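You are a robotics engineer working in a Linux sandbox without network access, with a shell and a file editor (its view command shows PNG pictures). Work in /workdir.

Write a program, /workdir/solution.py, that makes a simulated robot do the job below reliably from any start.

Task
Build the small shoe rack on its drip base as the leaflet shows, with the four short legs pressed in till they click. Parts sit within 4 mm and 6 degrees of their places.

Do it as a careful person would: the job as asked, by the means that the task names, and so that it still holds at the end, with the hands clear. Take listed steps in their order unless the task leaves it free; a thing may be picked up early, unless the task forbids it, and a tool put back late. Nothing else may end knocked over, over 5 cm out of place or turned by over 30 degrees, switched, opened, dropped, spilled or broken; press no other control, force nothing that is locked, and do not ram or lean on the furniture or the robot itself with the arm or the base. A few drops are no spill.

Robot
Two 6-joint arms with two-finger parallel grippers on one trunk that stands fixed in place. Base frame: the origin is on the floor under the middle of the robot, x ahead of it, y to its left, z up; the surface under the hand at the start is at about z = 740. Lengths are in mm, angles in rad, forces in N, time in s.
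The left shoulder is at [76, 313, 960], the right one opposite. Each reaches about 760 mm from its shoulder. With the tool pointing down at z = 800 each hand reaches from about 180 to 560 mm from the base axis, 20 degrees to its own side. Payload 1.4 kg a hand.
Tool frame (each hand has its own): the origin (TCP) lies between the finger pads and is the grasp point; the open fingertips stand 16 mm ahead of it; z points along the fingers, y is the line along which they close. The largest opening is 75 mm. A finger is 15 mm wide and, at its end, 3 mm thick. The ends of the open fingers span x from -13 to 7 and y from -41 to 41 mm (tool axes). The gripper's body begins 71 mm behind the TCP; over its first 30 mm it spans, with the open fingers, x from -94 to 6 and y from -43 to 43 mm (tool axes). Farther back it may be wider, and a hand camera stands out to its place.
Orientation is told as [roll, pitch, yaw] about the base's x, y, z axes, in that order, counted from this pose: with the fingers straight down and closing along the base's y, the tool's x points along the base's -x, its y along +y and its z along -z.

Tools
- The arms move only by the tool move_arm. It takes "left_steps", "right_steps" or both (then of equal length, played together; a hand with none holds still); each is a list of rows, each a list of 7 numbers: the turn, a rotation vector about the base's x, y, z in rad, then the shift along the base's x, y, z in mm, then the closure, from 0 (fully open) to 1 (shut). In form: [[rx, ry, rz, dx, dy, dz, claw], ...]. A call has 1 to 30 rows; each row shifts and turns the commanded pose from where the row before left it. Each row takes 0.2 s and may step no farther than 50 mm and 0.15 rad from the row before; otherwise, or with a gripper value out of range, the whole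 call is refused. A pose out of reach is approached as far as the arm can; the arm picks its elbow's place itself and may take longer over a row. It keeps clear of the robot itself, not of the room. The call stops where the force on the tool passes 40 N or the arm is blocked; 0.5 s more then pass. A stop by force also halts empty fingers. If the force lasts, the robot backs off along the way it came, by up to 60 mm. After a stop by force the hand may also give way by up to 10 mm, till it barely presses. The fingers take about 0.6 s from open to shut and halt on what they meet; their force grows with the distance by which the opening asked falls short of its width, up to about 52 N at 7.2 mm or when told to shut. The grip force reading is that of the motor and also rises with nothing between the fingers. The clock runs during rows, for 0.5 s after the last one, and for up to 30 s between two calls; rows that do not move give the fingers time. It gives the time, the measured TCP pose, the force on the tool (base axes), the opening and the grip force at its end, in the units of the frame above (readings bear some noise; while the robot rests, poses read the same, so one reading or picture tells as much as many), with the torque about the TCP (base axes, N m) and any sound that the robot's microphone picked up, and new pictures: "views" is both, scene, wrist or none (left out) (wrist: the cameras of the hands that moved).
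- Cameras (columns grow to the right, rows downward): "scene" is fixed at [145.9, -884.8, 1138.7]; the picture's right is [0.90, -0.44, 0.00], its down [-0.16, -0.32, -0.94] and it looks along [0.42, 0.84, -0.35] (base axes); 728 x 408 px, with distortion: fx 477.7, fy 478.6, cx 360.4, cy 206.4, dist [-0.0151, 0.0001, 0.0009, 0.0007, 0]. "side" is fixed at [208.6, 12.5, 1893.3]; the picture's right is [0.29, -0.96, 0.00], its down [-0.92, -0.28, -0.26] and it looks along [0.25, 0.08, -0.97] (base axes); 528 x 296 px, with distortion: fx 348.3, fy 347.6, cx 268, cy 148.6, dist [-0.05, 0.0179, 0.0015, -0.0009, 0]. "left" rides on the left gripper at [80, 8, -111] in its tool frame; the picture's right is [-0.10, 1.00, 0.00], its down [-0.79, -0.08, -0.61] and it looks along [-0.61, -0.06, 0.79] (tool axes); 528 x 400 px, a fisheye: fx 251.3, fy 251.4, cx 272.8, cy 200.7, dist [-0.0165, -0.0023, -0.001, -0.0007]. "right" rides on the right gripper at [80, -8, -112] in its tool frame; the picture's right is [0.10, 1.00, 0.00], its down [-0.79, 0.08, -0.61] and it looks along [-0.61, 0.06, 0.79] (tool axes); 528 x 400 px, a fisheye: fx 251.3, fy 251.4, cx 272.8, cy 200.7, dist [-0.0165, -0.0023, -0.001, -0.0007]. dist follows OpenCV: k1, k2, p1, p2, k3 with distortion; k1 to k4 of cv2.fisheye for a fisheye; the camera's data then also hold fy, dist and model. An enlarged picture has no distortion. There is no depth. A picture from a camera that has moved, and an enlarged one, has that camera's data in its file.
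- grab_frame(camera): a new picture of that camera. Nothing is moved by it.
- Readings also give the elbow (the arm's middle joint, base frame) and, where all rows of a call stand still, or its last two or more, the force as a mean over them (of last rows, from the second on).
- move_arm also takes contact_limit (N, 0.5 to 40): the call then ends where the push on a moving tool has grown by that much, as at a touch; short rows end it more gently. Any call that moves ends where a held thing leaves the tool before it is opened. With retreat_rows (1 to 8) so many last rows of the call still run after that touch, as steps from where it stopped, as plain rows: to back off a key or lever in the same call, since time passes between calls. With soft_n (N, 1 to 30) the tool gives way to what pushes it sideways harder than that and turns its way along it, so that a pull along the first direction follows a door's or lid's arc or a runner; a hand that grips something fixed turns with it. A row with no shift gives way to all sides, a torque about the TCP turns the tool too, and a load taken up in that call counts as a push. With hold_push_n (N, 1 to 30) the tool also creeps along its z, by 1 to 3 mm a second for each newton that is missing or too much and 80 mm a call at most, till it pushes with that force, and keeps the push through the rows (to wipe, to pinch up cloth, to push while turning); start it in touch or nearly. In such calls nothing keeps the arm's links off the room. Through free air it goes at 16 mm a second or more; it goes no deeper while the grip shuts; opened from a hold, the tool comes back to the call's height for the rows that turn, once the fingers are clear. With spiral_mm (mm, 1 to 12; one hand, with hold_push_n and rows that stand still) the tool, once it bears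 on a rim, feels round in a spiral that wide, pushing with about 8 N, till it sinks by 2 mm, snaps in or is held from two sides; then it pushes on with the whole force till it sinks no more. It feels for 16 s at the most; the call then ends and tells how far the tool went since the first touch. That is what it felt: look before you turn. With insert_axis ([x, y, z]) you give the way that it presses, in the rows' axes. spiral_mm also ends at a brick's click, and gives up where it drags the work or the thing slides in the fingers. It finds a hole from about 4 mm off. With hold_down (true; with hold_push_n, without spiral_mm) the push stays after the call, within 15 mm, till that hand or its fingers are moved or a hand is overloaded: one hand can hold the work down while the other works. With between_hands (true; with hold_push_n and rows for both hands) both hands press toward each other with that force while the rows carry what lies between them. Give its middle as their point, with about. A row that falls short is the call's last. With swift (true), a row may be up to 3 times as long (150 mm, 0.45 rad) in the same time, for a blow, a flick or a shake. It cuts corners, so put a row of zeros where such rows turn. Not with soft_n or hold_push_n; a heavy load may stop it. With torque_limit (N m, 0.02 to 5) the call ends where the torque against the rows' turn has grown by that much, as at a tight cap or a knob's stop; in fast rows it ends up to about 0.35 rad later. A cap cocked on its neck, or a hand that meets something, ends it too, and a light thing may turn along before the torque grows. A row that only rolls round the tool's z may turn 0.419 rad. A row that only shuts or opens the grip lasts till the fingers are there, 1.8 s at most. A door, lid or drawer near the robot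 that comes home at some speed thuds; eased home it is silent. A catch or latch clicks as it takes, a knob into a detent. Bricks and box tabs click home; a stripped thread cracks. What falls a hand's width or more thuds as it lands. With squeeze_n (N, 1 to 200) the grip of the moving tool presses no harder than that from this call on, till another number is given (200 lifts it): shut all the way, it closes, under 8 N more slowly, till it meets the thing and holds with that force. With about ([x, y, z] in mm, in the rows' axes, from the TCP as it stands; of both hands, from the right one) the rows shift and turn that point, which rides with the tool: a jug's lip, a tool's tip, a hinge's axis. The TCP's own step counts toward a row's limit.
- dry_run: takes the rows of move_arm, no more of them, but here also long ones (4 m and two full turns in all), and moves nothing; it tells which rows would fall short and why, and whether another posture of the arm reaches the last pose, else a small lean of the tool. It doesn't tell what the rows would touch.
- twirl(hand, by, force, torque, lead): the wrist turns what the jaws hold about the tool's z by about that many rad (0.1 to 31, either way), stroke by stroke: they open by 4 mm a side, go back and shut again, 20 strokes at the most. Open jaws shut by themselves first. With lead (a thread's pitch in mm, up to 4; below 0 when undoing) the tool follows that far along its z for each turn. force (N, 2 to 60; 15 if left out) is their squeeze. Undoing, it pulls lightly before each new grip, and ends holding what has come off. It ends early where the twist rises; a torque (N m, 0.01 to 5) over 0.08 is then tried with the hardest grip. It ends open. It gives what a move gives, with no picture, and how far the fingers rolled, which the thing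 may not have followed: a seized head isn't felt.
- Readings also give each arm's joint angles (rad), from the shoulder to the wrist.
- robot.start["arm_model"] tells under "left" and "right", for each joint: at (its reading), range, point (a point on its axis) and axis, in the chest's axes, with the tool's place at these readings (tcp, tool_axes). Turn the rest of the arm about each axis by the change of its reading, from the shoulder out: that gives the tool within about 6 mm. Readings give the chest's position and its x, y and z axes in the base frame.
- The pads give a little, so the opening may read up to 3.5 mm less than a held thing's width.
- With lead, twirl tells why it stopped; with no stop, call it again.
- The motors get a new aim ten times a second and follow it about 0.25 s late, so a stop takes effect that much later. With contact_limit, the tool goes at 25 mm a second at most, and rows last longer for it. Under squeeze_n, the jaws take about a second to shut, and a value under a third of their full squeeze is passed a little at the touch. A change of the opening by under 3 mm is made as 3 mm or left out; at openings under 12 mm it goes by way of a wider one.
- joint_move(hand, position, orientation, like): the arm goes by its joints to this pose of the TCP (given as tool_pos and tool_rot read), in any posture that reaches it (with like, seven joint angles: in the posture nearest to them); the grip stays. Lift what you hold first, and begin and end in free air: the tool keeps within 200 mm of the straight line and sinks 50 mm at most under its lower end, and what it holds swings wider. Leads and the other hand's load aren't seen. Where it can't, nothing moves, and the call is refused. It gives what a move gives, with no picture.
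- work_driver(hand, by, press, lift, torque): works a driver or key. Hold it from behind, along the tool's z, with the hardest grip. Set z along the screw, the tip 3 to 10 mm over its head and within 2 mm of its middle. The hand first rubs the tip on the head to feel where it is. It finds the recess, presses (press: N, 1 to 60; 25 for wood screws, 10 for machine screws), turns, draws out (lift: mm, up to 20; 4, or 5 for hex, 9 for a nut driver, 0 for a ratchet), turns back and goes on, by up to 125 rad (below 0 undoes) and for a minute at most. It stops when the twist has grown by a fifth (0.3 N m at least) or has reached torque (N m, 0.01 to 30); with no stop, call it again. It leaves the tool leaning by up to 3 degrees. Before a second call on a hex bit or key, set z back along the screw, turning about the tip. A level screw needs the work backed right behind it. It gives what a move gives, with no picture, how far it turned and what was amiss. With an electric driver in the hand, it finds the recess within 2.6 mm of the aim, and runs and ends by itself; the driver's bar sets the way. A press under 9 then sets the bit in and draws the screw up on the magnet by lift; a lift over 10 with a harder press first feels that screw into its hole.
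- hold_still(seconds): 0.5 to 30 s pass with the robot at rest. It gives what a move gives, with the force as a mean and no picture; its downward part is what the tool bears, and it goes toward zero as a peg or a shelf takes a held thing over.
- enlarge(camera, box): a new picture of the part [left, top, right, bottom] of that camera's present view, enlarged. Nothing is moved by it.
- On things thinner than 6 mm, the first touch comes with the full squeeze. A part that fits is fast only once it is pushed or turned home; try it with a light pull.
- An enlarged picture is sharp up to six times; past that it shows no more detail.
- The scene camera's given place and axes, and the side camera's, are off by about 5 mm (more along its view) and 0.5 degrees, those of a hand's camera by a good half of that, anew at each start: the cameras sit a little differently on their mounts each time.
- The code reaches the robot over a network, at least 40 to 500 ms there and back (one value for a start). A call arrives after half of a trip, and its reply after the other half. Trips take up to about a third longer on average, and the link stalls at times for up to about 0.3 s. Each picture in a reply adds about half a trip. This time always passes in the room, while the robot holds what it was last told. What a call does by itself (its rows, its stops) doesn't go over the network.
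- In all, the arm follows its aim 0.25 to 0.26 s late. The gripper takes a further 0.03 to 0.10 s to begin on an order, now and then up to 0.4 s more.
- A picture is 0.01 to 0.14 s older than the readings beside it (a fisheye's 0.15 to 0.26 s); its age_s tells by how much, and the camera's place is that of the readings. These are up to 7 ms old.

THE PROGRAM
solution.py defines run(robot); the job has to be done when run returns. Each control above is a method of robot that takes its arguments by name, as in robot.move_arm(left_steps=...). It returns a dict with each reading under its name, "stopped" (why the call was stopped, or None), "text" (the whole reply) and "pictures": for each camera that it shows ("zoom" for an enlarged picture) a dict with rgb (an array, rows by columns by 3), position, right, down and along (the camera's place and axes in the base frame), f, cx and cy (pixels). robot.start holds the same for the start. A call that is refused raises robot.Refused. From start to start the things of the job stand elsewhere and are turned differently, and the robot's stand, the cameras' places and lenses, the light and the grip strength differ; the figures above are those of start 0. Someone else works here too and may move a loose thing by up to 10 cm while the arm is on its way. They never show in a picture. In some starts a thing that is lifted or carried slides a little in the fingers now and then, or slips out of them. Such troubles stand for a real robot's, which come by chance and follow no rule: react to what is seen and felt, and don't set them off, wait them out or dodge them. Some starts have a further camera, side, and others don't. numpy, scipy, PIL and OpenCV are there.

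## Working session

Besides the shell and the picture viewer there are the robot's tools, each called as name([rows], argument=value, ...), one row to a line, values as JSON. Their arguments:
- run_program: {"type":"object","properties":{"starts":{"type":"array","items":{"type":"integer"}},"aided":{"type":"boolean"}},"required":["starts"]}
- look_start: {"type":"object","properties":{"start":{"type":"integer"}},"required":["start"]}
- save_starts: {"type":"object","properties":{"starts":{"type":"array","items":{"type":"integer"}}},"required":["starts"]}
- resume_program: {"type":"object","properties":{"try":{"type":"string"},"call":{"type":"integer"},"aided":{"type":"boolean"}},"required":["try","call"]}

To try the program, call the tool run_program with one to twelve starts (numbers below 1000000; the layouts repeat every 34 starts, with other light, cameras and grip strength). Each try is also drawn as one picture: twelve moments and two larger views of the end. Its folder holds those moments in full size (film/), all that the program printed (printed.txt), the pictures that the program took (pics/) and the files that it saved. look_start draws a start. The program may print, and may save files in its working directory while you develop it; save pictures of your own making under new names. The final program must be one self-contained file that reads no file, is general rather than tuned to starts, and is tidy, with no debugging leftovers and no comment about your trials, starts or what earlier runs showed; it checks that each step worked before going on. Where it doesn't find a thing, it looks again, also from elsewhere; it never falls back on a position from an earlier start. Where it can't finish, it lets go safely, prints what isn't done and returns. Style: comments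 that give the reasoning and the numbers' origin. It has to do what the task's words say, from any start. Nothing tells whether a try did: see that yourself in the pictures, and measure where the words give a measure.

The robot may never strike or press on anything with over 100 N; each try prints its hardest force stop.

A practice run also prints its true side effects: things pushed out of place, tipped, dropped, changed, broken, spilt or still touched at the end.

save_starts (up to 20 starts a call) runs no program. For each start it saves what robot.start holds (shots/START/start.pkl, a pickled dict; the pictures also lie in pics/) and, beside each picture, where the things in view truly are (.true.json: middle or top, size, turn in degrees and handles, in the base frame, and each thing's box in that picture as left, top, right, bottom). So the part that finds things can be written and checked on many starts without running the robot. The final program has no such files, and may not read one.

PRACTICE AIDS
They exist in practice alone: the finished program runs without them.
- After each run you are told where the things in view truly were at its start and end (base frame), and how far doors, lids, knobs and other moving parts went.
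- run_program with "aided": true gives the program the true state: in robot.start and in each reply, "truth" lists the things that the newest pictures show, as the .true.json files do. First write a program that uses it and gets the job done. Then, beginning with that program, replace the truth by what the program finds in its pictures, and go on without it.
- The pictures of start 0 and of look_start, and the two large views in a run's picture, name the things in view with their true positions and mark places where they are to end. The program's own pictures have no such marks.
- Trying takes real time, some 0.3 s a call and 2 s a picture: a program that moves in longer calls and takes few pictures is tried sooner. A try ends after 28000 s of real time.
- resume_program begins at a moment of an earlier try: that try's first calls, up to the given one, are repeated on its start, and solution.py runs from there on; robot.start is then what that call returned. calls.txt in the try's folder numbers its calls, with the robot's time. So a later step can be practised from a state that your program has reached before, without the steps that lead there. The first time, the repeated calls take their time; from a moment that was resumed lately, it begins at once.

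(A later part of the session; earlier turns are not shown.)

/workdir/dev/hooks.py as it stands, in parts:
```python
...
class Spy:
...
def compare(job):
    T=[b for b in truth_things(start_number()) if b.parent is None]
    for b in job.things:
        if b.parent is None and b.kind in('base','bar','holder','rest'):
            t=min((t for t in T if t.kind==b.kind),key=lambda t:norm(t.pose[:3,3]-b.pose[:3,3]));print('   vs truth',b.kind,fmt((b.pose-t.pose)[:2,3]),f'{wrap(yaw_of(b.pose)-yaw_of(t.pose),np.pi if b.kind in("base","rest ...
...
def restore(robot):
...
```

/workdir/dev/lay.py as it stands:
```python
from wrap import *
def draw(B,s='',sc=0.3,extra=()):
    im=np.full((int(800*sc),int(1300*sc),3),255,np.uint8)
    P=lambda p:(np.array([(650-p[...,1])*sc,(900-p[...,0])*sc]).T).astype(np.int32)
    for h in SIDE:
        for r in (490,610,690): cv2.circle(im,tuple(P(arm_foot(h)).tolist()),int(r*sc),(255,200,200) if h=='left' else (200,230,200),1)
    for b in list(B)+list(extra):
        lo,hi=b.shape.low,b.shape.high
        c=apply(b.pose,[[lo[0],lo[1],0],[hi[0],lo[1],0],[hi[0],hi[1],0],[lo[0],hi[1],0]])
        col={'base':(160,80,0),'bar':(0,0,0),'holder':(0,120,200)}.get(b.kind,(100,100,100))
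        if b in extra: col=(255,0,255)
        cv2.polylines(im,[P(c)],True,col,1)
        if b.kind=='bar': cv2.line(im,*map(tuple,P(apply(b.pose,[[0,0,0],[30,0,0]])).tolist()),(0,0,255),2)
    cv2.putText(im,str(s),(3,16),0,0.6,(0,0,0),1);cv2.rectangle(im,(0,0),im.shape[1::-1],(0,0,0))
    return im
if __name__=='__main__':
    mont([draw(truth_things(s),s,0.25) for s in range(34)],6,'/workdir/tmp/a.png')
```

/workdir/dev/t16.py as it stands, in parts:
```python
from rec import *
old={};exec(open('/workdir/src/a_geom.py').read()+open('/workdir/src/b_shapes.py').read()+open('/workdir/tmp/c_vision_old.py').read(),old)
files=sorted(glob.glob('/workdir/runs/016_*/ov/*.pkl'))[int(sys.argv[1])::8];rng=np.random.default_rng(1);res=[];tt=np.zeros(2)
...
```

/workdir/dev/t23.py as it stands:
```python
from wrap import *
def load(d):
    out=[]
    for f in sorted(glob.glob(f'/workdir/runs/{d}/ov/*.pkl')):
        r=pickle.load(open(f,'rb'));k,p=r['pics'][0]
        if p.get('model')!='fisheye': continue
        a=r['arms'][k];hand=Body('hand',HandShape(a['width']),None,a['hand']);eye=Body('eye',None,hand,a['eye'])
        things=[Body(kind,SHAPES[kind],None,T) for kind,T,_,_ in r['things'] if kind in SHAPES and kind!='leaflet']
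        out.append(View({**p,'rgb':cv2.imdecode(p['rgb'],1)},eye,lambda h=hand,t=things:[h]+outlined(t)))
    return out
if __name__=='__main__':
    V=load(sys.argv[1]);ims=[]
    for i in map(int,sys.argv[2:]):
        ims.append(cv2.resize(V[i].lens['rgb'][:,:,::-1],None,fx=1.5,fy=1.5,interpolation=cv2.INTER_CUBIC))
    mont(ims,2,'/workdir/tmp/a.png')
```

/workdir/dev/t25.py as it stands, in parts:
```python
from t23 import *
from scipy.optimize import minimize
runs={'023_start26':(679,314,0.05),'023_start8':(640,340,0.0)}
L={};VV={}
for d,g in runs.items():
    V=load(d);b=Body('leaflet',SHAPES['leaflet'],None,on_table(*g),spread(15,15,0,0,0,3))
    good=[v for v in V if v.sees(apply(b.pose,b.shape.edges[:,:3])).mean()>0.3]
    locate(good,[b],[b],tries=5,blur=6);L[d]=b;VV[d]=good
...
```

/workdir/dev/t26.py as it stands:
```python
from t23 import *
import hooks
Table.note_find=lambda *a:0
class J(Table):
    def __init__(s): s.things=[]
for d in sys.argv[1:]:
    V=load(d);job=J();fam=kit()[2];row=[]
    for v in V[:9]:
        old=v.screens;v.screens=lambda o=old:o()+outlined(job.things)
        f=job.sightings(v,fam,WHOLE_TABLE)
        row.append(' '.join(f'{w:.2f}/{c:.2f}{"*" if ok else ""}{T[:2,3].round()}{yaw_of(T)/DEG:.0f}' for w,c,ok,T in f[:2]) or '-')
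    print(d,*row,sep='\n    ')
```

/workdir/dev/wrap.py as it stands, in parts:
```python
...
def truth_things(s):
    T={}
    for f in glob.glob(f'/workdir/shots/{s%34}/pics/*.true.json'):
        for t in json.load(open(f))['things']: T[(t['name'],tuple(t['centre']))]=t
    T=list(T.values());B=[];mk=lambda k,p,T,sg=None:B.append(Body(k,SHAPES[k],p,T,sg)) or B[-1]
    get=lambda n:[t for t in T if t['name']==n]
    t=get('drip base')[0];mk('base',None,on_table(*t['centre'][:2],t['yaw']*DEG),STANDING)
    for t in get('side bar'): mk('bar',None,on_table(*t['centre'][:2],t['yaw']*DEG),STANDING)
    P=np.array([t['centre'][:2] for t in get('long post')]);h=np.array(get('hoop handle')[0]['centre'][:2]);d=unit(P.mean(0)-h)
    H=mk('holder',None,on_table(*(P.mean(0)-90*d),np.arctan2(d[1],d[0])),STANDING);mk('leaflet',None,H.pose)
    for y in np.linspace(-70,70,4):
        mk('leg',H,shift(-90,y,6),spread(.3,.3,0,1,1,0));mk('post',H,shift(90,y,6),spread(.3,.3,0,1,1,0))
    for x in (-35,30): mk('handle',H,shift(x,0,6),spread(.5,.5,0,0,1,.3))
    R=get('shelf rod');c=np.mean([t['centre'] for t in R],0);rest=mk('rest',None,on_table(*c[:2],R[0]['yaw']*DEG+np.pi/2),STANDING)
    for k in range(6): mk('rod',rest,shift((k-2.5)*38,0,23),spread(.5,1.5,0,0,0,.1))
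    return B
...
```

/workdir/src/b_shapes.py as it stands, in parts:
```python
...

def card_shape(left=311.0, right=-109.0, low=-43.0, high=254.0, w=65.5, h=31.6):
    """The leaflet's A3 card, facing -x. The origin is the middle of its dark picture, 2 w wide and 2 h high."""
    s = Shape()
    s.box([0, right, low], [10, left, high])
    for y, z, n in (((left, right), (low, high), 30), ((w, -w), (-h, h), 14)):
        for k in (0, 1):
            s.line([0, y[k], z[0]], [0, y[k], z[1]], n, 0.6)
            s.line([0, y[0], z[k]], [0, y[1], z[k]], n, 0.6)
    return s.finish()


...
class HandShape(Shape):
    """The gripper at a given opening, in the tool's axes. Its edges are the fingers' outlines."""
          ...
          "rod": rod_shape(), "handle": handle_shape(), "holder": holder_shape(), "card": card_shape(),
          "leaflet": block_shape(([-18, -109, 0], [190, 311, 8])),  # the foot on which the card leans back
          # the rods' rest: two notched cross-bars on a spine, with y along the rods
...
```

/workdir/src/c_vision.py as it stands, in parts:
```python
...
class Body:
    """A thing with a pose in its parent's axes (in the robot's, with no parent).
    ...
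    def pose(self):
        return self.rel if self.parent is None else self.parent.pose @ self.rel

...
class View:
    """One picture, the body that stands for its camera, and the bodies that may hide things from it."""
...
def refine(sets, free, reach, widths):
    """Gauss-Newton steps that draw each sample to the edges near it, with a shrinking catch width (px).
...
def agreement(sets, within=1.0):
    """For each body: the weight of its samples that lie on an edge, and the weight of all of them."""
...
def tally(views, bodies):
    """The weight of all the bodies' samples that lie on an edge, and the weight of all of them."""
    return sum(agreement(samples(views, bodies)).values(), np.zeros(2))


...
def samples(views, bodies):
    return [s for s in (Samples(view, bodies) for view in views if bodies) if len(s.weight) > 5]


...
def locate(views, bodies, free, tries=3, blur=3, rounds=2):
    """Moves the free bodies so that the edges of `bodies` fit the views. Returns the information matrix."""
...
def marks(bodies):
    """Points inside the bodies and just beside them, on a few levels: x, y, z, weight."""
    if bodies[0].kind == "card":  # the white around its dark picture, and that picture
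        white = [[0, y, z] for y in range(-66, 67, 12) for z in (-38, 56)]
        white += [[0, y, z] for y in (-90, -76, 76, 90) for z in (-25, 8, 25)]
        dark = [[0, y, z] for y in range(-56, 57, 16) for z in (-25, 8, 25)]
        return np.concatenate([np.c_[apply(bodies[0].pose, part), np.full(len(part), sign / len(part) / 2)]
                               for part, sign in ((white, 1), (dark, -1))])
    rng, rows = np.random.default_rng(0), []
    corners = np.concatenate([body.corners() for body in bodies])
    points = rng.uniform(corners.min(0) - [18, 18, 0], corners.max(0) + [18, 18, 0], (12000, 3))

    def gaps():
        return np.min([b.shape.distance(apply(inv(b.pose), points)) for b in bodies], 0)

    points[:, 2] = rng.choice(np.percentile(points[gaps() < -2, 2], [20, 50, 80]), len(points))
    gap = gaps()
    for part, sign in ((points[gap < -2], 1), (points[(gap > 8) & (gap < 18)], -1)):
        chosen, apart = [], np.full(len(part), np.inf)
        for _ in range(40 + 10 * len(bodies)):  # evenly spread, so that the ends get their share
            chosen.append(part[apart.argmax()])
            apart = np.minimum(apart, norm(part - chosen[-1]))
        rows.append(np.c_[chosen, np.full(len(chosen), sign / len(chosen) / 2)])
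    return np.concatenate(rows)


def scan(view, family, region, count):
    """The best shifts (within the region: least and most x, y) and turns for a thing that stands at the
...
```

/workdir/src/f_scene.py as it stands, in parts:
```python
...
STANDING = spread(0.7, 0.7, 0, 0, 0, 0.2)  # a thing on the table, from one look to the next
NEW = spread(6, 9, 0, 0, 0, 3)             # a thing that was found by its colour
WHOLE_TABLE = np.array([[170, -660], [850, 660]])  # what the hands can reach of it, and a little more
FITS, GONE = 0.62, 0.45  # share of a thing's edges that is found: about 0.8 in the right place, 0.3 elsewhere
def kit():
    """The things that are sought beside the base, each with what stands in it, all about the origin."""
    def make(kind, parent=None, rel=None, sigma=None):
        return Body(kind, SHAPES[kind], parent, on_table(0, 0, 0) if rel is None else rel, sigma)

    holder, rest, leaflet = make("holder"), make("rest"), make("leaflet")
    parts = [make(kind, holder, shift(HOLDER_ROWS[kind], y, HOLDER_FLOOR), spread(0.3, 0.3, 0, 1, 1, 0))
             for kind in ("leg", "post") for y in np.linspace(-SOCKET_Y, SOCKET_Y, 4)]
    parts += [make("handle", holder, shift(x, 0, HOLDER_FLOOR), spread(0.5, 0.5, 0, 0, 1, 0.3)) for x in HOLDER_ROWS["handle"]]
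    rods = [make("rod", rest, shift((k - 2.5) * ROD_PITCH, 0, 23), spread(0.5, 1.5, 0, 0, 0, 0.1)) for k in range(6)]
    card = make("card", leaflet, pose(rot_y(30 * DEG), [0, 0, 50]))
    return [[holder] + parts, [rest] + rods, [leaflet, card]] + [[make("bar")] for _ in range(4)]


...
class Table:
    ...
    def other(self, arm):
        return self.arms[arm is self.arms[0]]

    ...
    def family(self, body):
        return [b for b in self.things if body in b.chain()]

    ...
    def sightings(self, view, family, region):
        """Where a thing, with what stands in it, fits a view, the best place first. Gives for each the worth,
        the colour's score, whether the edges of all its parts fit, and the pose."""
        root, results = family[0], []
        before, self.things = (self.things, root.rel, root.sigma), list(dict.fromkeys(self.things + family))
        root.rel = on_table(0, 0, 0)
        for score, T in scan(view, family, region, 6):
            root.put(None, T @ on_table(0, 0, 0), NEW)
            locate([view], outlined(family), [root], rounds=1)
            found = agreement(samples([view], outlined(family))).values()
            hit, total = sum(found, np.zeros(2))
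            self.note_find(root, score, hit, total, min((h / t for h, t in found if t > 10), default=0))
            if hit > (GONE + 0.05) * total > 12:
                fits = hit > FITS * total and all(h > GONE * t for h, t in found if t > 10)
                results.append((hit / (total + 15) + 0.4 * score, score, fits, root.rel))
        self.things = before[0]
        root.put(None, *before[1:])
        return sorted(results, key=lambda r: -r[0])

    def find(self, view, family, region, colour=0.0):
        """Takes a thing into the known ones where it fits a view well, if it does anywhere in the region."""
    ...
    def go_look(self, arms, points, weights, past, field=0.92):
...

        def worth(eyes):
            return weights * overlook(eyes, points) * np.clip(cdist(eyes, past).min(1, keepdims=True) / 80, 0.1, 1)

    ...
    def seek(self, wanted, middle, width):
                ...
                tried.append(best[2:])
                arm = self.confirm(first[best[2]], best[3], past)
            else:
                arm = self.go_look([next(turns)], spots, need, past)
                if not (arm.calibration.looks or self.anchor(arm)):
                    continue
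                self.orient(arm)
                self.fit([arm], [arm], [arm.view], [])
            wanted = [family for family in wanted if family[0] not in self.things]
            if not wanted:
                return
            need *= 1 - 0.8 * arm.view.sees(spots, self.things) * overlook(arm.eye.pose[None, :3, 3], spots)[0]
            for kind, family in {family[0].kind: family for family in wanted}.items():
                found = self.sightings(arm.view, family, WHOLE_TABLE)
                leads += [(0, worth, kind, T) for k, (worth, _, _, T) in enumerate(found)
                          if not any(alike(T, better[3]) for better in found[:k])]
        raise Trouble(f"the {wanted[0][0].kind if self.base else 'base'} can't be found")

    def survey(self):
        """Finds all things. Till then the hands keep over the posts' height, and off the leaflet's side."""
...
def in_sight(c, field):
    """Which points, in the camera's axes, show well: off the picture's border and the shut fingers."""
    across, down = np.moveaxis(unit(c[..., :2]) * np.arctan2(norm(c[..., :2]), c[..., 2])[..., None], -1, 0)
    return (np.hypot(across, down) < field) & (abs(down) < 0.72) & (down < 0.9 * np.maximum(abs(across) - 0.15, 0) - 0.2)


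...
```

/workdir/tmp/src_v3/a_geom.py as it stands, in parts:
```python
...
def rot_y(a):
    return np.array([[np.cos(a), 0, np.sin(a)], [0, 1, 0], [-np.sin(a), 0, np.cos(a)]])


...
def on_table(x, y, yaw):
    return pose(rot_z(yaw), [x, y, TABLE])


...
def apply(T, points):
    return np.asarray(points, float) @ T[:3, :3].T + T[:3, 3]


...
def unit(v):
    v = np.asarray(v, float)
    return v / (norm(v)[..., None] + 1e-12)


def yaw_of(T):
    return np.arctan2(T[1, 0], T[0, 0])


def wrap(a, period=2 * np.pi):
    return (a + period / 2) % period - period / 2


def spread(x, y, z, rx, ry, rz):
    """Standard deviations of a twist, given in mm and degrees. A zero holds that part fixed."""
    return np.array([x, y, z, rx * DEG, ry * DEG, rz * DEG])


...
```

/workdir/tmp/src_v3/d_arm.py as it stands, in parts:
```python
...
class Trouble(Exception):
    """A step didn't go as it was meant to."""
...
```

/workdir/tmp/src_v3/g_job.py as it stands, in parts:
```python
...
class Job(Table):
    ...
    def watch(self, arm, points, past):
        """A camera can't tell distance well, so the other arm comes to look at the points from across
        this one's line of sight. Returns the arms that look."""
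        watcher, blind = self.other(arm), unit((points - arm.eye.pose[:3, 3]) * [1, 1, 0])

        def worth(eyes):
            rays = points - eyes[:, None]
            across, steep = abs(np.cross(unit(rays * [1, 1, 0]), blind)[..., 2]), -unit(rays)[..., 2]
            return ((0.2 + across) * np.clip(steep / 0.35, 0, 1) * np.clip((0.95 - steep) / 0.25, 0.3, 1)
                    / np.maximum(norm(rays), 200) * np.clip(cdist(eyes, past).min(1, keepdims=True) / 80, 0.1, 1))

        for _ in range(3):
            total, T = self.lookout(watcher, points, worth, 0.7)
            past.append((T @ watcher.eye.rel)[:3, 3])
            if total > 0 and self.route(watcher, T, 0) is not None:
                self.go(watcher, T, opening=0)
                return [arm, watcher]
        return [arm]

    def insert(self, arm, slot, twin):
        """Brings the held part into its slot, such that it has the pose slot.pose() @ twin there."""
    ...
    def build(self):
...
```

```bash
cd /workdir && cat > dev/t28.py <<'EOF'
from t23 import *
import hooks
Table.note_find=lambda *a:0
class J(Table):
    def __init__(s): s.things=[]
data=[]
for d in sys.argv[1:]:
    fam=kit()[2];views=[];base=None;job=J();first=None
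    for f in sorted(glob.glob(f'/workdir/runs/{d}/ov/*.pkl'))[:10]:
        r=pickle.load(open(f,'rb'));k,p=r['pics'][0];B=[T for kind,T,_,_ in r['things'] if kind=='base']
        if not B: continue
        if base is None: base=Body('base',SHAPES['base'],None,B[0])
        M=base.pose@inv(B[0]);a=r['arms'][k];hand=Body('hand',HandShape(a['width']),None,M@a['hand'],spread(4,4,4,.7,.7,.7));eye=Body('eye',None,hand,a['eye'])
        v=View({**p,'rgb':cv2.imdecode(p['rgb'],1)},eye,lambda h=hand,b=base,c=fam[1]:[h,b,c])
        s=job.sightings(v,fam,WHOLE_TABLE)
        if s and s[0][1]>.9 and s[0][2] and tally([v],[base])[0]>100: views.append(v);first=s[0][3] if first is None else first
    if len(views)<2: continue
    fam[0].put(None,first,NEW)
    for v in views: locate([v],[base,fam[1]],[v.eye.parent])
    locate(views,[base,fam[1]],[fam[0]]+[v.eye.parent for v in views],tries=0,rounds=0);data.append((views,base,fam));print(d,len(views))
def score(x):
    left,right,low,high,w,h,lean,z=x;tot=0;sh=card_shape(left,right,low,high,w,h)
    for views,base,fam in data:
        fam[1].shape=sh;fam[1].rel=pose(rot_y(lean*DEG),[0,0,z]);free=[fam[0]]+[v.eye.parent for v in views];keep=[b.rel for b in free]
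        S_=samples(views,[base,fam[1]]);refine(S_,free,4,(2,1.5,1.2,1,.8));A=agreement(S_,0.6);tot+=A[base][0]+A[fam[1]][0]
        for b,r in zip(free,keep): b.rel=r
    return tot
x=np.array([311,-109,-43,254,65.5,31.6,30,50.]);step=np.array([1.5,1,1,1.5,.6,.6,.6,1.5]);best=score(x);print(best)
for it in range(3):
    for i in range(8):
        for sg in (1,-1):
            while True:
                y=x.copy();y[i]+=sg*step[i];s=score(y)
                if s<=best: break
                x,best=y,s
    print(x,best,flush=True);step*=.7
EOF
export OMP_NUM_THREADS=1 OPENBLAS_NUM_THREADS=1; time python3 dev/t28.py 023_start{26,8,0,21,10,2,17}
```

```text
023_start26 5
023_start0 4
023_start21 3
023_start10 5
023_start2 7
023_start17 2
4703.1461686232815
[ 308.  -110.   -48.   254.    64.9   31.6   30.    50. ] 4914.678712591503
[ 311.15 -110.    -48.    254.     64.9    32.02   30.     48.95] 4955.40617372723
[ 311.89 -109.51  -47.51  254.74   64.9    34.08   29.41   46.75] 5102.484597962317
real	0m36.960s
user	0m36.740s
sys	0m0.212s
```

```bash
cd /workdir && python3 - <<'EOF'
s=open('dev/t28.py').read()
a=s.index('x=np.array([311')
s=s[:a]+'''from scipy.optimize import minimize
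f=lambda y:-score([420+y[0],y[0],y[1],y[2],y[3],y[4],y[5],y[6]])
y0=np.array([-109.5,-47.5,254,64.9,34,29.6,46]);st=np.array([1,1.5,2,1,1,.5,2])
for it in range(2):
    r=minimize(f,y0,method='Nelder-Mead',options=dict(initial_simplex=np.r_[[y0],y0+np.diag(st)],maxfev=150));print(r.x,r.fun);y0=r.x;st=-st
'''
open('dev/t28.py','w').write(s)
EOF
export OMP_NUM_THREADS=1 OPENBLAS_NUM_THREADS=1; time python3 dev/t28.py 023_start{26,0,21,10,2,17,13,32}
```

```text
023_start26 5
023_start0 4
023_start21 3
023_start10 5
023_start2 7
023_start17 2
023_start13 4
023_start32 2
[-109.68  -46.03  255.98   64.85   34.08   29.52   45.9 ] -6397.543285709735
[-109.69  -46.05  256.49   64.83   34.05   29.71   45.93] -6400.974100722794
real	1m42.225s
user	1m41.916s
sys	0m0.288s
```

```bash
cd /workdir && python3 - <<'EOF'
p='src/b_shapes.py';s=open(p).read()
s=s.replace('left=311.0, right=-109.0, low=-43.0, high=254.0, w=65.5, h=31.6','left=310.3, right=-109.7, low=-46.0, high=256.0, w=64.8, h=34.0')
s=s.replace('([-18, -109, 0], [190, 311, 8])','([-20, -110, 0], [185, 310, 5])')
open(p,'w').write(s)
p='src/c_vision.py';s=open(p).read()
s=s.replace('for z in (-38, 56)]','for z in (-40, 58)]').replace('for z in (-25, 8, 25)]','for z in (-26, 8, 26)]')
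open(p,'w').write(s)
p='src/f_scene.py';s=open(p).read()
s=s.replace('pose(rot_y(30 * DEG), [0, 0, 50])','pose(rot_y(29.7 * DEG), [0, 0, 46])')
s=s.replace('''                fits = hit > FITS * total and all(h > GONE * t for h, t in found if t > 10)
''','''                fits = hit > FITS * total and all(h > GONE * t for h, t in found if t > 10)
                fits &= root.kind != "leaflet" or score > 0.8  # its print is full of edges
''')
s=s.replace('''            wanted = [family for family in wanted if family[0] not in self.things]
            if not wanted:
                return
''','''            for family in wanted:  # the leaflet is only to be kept clear of, and needs no close look
                if family[0].kind == "leaflet" and family[0] not in self.things:
                    self.find(arm.view, family, WHOLE_TABLE)
            wanted = [family for family in wanted if family[0] not in self.things]
            if not wanted:
                return
''')
s=s.replace('''WHOLE_TABLE = np.array([[170, -660], [850, 660]])''','''WHOLE_TABLE = np.array([[170, -660], [900, 660]])''')
open(p,'w').write(s)
EOF
cat > dev/t29.py <<'EOF'
from wrap import *
Table.note_find=lambda *a:0
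class J(Table):
    def __init__(s): s.things=[]
out={};ims=[]
for s in range(34):
    res=[]
    for st in (s,s+34,s+68,s+102):
        if not os.path.exists(f'/workdir/shots/{st}/start.pkl'): continue
        P=pickle.load(open(f'/workdir/shots/{st}/start.pkl','rb'))['pictures']
        for cam,p in P.items():
            eye=Body('eye',None,None,pose(np.array([p['right'],p['down'],p['along']]).T,p['position']))
            if cam in('side','scene'):
                K=np.array([[p['f'],0,p['cx']],[0,p.get('fy',p['f']),p['cy']],[0,0,1]]);p={**p,'rgb':cv2.undistort(p['rgb'],K,np.array(p['dist'],float)),'model':None}
            v=View(p,eye);fam=kit()[2]
            for sc,T in scan(v,fam,np.array([[560,-50],[900,600]]),2):
                if abs(yaw_of(T))<.25: res.append((sc+{'side':.25,'scene':.1}.get(cam,0),cam,*T[:2,3],yaw_of(T)/DEG))
    res.sort(reverse=True);print(s,*[f'{r[1]} {r[0]:.2f} {r[2]:.0f} {r[3]:.0f} {r[4]:.0f} |' for r in res[:4]]);out[s]=res[0][2:] if res else None
pickle.dump(out,open('/workdir/dev/leaflets.pkl','wb'))
EOF
export OMP_NUM_THREADS=1 OPENBLAS_NUM_THREADS=1; time python3 dev/t29.py
```

```text
0 side 1.15 740 218 4 | side 1.14 736 218 4 | side 1.13 728 226 4 | side 1.13 736 226 4 |
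1 side 1.20 700 310 4 | side 1.18 708 318 4 | side 1.17 704 326 4 | side 1.13 704 314 4 |
2 side 1.12 688 122 0 | side 1.07 672 122 0 | side 1.07 664 122 0 | scene 0.98 664 130 4 |
3 side 1.22 892 122 0 | side 1.19 896 122 0 | side 1.16 892 126 0 | scene 1.07 888 142 0 |
4 side 1.15 636 102 0 | scene 1.06 644 114 0 | side 0.95 644 94 0 | scene 0.92 656 98 0 |
5 scene 1.08 700 154 4 | scene 1.07 688 162 4 | side 1.01 700 142 0 | side 1.00 696 146 4 |
6 side 1.17 768 142 -4 | scene 1.07 784 154 -4 | left 0.64 772 86 -4 |
7 side 1.18 780 154 0 | scene 1.04 776 174 0 |
8 side 0.95 616 330 0 | scene 0.70 620 346 0 | right 0.49 632 338 12 |
9 side 1.11 776 202 0 | scene 0.90 772 222 0 |
10 side 1.18 720 122 0 | scene 1.06 720 110 0 | right 0.99 744 118 -4 | left 0.73 676 106 -12 |
11 side 1.17 740 54 4 | scene 1.05 744 38 4 |
12 side 1.17 756 238 -4 | scene 0.83 752 198 -4 | scene 0.62 748 170 -8 |
13 side 1.15 732 162 0 | scene 1.05 728 154 0 | scene 0.83 728 186 -12 | left 0.33 608 74 8 |
14 side 1.09 820 178 0 | scene 0.98 820 162 0 | scene 0.76 820 190 -12 |
15 side 1.07 696 122 4 | scene 0.93 680 134 8 | left 0.54 684 122 4 |
16 side 1.17 784 110 4 | scene 0.98 756 66 0 |
17 side 1.08 732 278 0 | scene 0.79 744 274 4 | right 0.47 732 282 -8 |
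18 side 1.04 676 202 0 | scene 0.99 672 222 4 | left 0.58 668 182 8 |
19 side 1.09 652 222 -4 | scene 1.08 656 230 -8 | right 0.97 696 202 -12 | left 0.71 664 210 -4 |
20 side 1.19 784 98 4 | scene 1.06 800 122 4 | scene 0.78 804 94 -12 |
21 side 1.15 784 146 4 | scene 1.00 788 158 4 | right 0.80 784 34 -8 |
22 side 1.14 772 174 0 | scene 0.82 784 178 -8 | left 0.41 864 494 12 |
23 side 1.11 788 138 -4 | scene 0.92 792 134 0 |
24 side 1.08 708 106 8 | scene 0.83 692 130 8 |
25 side 1.13 676 86 0 | scene 0.76 676 74 0 | left 0.60 672 74 0 |
26 side 1.18 700 286 0 | scene 1.06 676 278 0 | right 0.98 724 290 -4 | left 0.42 716 542 8 |
27 side 1.13 696 118 0 | scene 1.06 684 142 0 | left 0.72 680 90 0 |
28 side 1.18 740 314 0 | scene 0.97 748 322 0 | left 0.31 588 438 0 |
29 side 1.20 676 202 4 | scene 0.83 664 194 0 | left 0.65 668 206 8 |
30 side 1.13 772 286 0 | scene 0.94 732 298 -4 | right 0.83 688 226 0 |
31 side 1.08 744 254 0 | scene 0.85 780 234 -8 |
32 side 1.16 708 198 0 | scene 0.89 708 222 0 | scene 0.60 704 190 -12 | left 0.30 696 462 -4 |
33 side 1.14 664 258 -8 | scene 1.04 660 230 -8 |
real	0m7.203s
user	0m6.839s
sys	0m0.497s
```

```bash
cd /workdir && python3 - <<'EOF'
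p='src/f_scene.py';s=open(p).read()
s=s.replace('[[170, -660], [900, 660]]','[[170, -660], [960, 660]]')
s=s.replace('''        raise Trouble(f"the {wanted[0][0].kind if self.base else 'base'} can't be found")
''','''        if wanted[0][0].kind != "leaflet":
            raise Trouble(f"the {wanted[0][0].kind if self.base else 'base'} can't be found")
''')
s=s.replace('''    return [[holder] + parts, [rest] + rods, [leaflet, card]] + [[make("bar")] for _ in range(4)]''','''    return [[holder] + parts, [rest] + rods] + [[make("bar")] for _ in range(4)] + [[leaflet, card]]''')
s=s.replace('''        def worth(eyes):
            rays''','''        def worth(eyes):
            rays''')
open(p,'w').write(s)
p='src/g_job.py';s=open(p).read()
s=s.replace('''        watcher, blind = self.other(arm), unit((points - arm.eye.pose[:3, 3]) * [1, 1, 0])
''','''        watcher, eye = self.other(arm), arm.eye.pose
        blind, urgent = unit((points - eye[:3, 3]) * [1, 1, 0]), 1.5 - 0.5 * in_sight(apply(inv(eye), points), 0.9)
''')
s=s.replace('''            return ((0.2 + across) * np.clip''','''            return (urgent * (0.2 + across) * np.clip''')
open(p,'w').write(s)
p='dev/wrap.py';s=open(p).read()
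s=s.replace(";mk('leaflet',None,H.pose)",";x,y,a=pickle.load(open('/workdir/dev/leaflets.pkl','rb'))[s%34];mk('card',mk('leaflet',None,on_table(x,y,a*DEG),STANDING),pose(rot_y(29.7*DEG),[0,0,46]))")
open(p,'w').write(s)
p='dev/t26.py';s=open(p).read();open(p,'w').write(s.replace('kit()[2]','kit()[-1]'))
p='dev/hooks.py';s=open(p).read();open(p,'w').write(s.replace("('base','bar','holder','rest')","('base','bar','holder','rest','leaflet')"))
EOF
cat > dev/stub_job.py <<'EOF'
import sys;sys.path.insert(0,'/workdir/dev')
from hooks import *
def run(robot):
    try:
        job=restore(robot)
        if job is None:
            job=Job(Spy(robot));job.survey();compare(job)
        job.build();msg='DONE'
    except Exception as e: traceback.print_exc(file=sys.stdout);msg=repr(e)
    print(' '*2600+msg)
EOF
cp dev/stub_job.py solution.py
export OMP_NUM_THREADS=1 OPENBLAS_NUM_THREADS=1; (python3 dev/paper.py $(seq 0 2 33) > tmp/p0.txt 2>&1 & python3 dev/paper.py $(seq 1 2 33) > tmp/p1.txt 2>&1; wait); sort -n tmp/p0.txt tmp/p1.txt; python3 dev/lay.py
```

```text
0 lL1 lL1 lL1 lL1 bR1 bL1 rR1 rR1 rR1 pL1 pL1 pL1 pL1 bR2 bL1 rR1 rR1 rR1 hL6 no free way for the left arm 14s sim 642 calls 227
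TROUBLE no free way for the left arm
TROUBLE no hand can bring a bar to its place
TROUBLE no hand can bring a bar to its place
TROUBLE no hand can bring a leg to its place
TROUBLE no hand can bring a leg to its place
1 lL1 lL1 lL1 lL1 bL1 bR1 rR1 rR1 rR1 pL1 pL1 pL1 pL1 bL1 bL2 rR1 rR1 rR1 hL1 hL2 ok 13s sim 739 calls 252
2 lR1 lR1 lR1 lL1 bR1 bR1 rR1 rR1 rR1 pR1 pL1 pL1 pL1 bR2 tL*9 bR1 rR1 rR1 rR2 hR1 hL1 ok 11s sim 791 calls 269
3 lLinf no hand can bring a leg to its place 1s sim 0 calls 0
4 lR1 lL1 lR1 lL1 bR1 bL1 rR1 rR1 rR1 pL1 pL1 pL1 pL1 bR1 tR*2 bL1 rR1 rR1 rR1 hL6 hR*1 hL1 ok 13s sim 804 calls 277
5 lR1 lR1 lR1 lL1 bR1 bR1 rR1 rR1 rR1 pR1 pL1 pL1 pL1 bR1 bR2 rR1 rR1 rR1 hR1 hL1 ok 12s sim 748 calls 254
6 lR1 lL1 lL1 lL1 bR1 bR1 rR1 rR1 rR1 pR1 pL1 pL2 pL1 tL*2 bR1 bR2 rR1 rR2 rR2 hR3 hL1 ok 13s sim 778 calls 266
7 lL1 lL6 lR*2 lL1 lL1 bL1 bR1 rR1 rR1 rR1 pL1 pL5 pR*1 pL1 pL1 tR*2 bL1 tL*2 bR1 rR1 rR1 rR2 hL2 hL6 hR*1 ok 16s sim 892 calls 302
8 lL1 lL1 lL1 lL1 bR1 bL1 rR1 rR1 rR1 pL1 pL1 pL1 pL1 bL2 tR*19 bL1 rR1 rR2 rR2 hL2 hL1 ok 14s sim 759 calls 265
9 lL1 lL6 lR*2 lL1 lL1 bL1 bR1 rR1 rR1 rR1 pL1 pL2 pL1 pL1 tR*1 bL1 tL*2 bR1 rR1 rR1 rR1 hL2 hL10 hR*2 ok 15s sim 871 calls 299
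10 lL1 lR1 lL1 lL1 bL1 bR1 rR1 rR1 rR1 pL1 pL2 pL1 pL1 tR*2 bL1 tL*1 bR1 rR1 rR1 rR1 hL1 hL6 hR*1 ok 14s sim 825 calls 283
11 lR1 lL1 lL1 lL1 bR1 bL1 rR1 rR1 rR1 pL2 pL1 pL1 pL1 bR2 bR1 rR1 rR1 rR2 hL6 hR*1 hL1 ok 14s sim 763 calls 262
12 lL2 lL1 lL1 lL1 bR1 bL1 rR1 rR1 rR1 pL1 pL1 pL1 pL1 tL*2 bR1 bL1 rR1 rR2 rR1 hL3 hL1 ok 12s sim 768 calls 264
13 lL1 lR1 lL1 lR1 bL1 bR1 rR1 rR1 rR1 pL1 pR2 pL1 pL1 tR*2 bL1 tL*1 bR1 rR1 rR1 rR1 hL1 hR3 ok 12s sim 835 calls 285
14 lR1 lL1 lR1 lL1 bR1 bL1 rR1 rR1 rR1 pR2 pL1 pL2 pL1 tL*2 bR1 tR*2 bL1 rR1 rR2 rR2 hR2 hL2 ok 13s sim 849 calls 292
15 lR1 lL1 lL1 lL1 bR1 bL1 rR1 rR1 rR1 pR2 pL1 pL1 pL1 bR2 bR1 rR1 rR1 rR2 hR2 hL1 ok 12s sim 739 calls 253
16 lL1 lR2 lL1 lL5 bL1 bR1 rR1 rR1 rR1 pL1 pL5 pR*1 pL1 pL1 bL1 tL*2 bR1 rR1 rR1 rR1 hL2 hL7 hR*1 ok 15s sim 850 calls 289
17 lL1 lL2 lL1 lL1 bL1 bR1 rR1 rR1 rR1 pL1 pL2 pL1 pL1 bL1 tL*2 bR1 rR1 rR1 rR2 hL1 hL6 hR*1 ok 12s sim 767 calls 262
18 lL1 lL1 lL1 lL1 bR1 bL2 rR1 rR1 rR1 pL1 pL1 pL1 pL1 bL2 tL*6 bL2 rR1 rR2 rR2 hL2 hL1 ok 14s sim 783 calls 266
19 lR1 lL1 lL1 lL1 bR1 bL1 rR1 rR1 rR1 pL1 pL1 pL1 pL1 tL*2 bR1 bLinf no hand can bring a bar to its place 9s sim 537 calls 188
20 lR1 lL1 lR2 lL1 bR1 bL1 rR1 rR1 rR1 pL5 pR*1 pL1 pL2 pL1 bR2 bR2 rR1 rR2 rR2 hL6 hR*1 hL2 ok 13s sim 811 calls 277
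21 lL1 lR1 lL1 lL1 bL1 bR1 rR1 rR1 rR1 pL1 pR3 pL1 pL1 tR*2 bL1 tL*2 bR1 rR1 rR1 rR2 hL1 hL6 hR*1 ok 12s sim 838 calls 287
22 lL1 lR1 lL1 lL1 bL1 bR1 rR1 rR1 rR1 pL1 pL4 pR*1 pL1 pL1 tR*2 bL1 tL*2 bR1 rR1 rR1 rR2 hL2 hL7 hR*1 ok 14s sim 857 calls 295
23 lL1 lL6 lR*2 lL1 lL6 lR*2 bL1 bR1 rR1 rR1 rR1 pL1 pL5 pR*1 pL1 pL2 bL1 tL*2 bR1 rR1 rR2 rR2 hL2 hL7 hR*1 ok 18s sim 897 calls 304
24 lR1 lL1 lR1 lL1 bR1 bR1 rR1 rR1 rR1 pL2 pL1 pL1 pL1 tL*2 bR1 bR1 rR1 rR1 rR2 hL6 hR*1 hL1 ok 12s sim 785 calls 272
25 lL1 lL1 lL1 lL1 bL1 bL1 rR1 rR1 rR1 pL1 pL1 pL1 pL1 bL3 bL5 rR1 rR1 rR1 hL1 hL2 ok 12s sim 704 calls 244
26 lL1 lL1 lL1 lL1 bL1 bL1 rR1 rR1 rR1 pL1 pL1 pL1 pL1 bL6 bL1 rR1 rR1 rR1 hL1 hL3 ok 10s sim 719 calls 244
27 lR1 lL1 lR1 lL1 bR1 bR1 rR1 rR1 rR1 pR1 pL1 pL1 pL1 bR1 tR*2 bL1 rR1 rR1 rR2 hR2 hL1 ok 11s sim 764 calls 265
28 lL1 lL1 lL1 lL1 bL1 bR1 rR1 rR1 rR1 pL1 pL1 pL1 pL1 bL1 bR1 rR1 rR1 rR2 hL1 hL3 ok 11s sim 697 calls 240
29 lL1 lL1 lL1 lL1 bL1 bL1 rR1 rR1 rR1 pL1 pL1 pL1 pL1 bL2 bL8 rR1 rR1 rR1 hL1 hL4 ok 12s sim 719 calls 246
30 lL2 lL1 lL1 lL1 bR1 bL1 rR2 rR1 rR1 pL1 pL1 pL1 pL1 bR1 tR*1 bL1 rR2 rR2 rR2 hL2 hL1 ok 13s sim 775 calls 266
31 lLinf no hand can bring a leg to its place 1s sim 0 calls 0
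32 lR8 lR1 lL1 lL1 bLinf no hand can bring a bar to its place 4s sim 148 calls 52
33 lL1 lL1 lL1 lL1 bR1 bL1 rR1 rR1 rR1 pL1 pL1 pL1 pL1 tL*2 bR1 tR*2 bL1 rR1 rR1 rR1 hL2 hL1 ok 14s sim 805 calls 278
```

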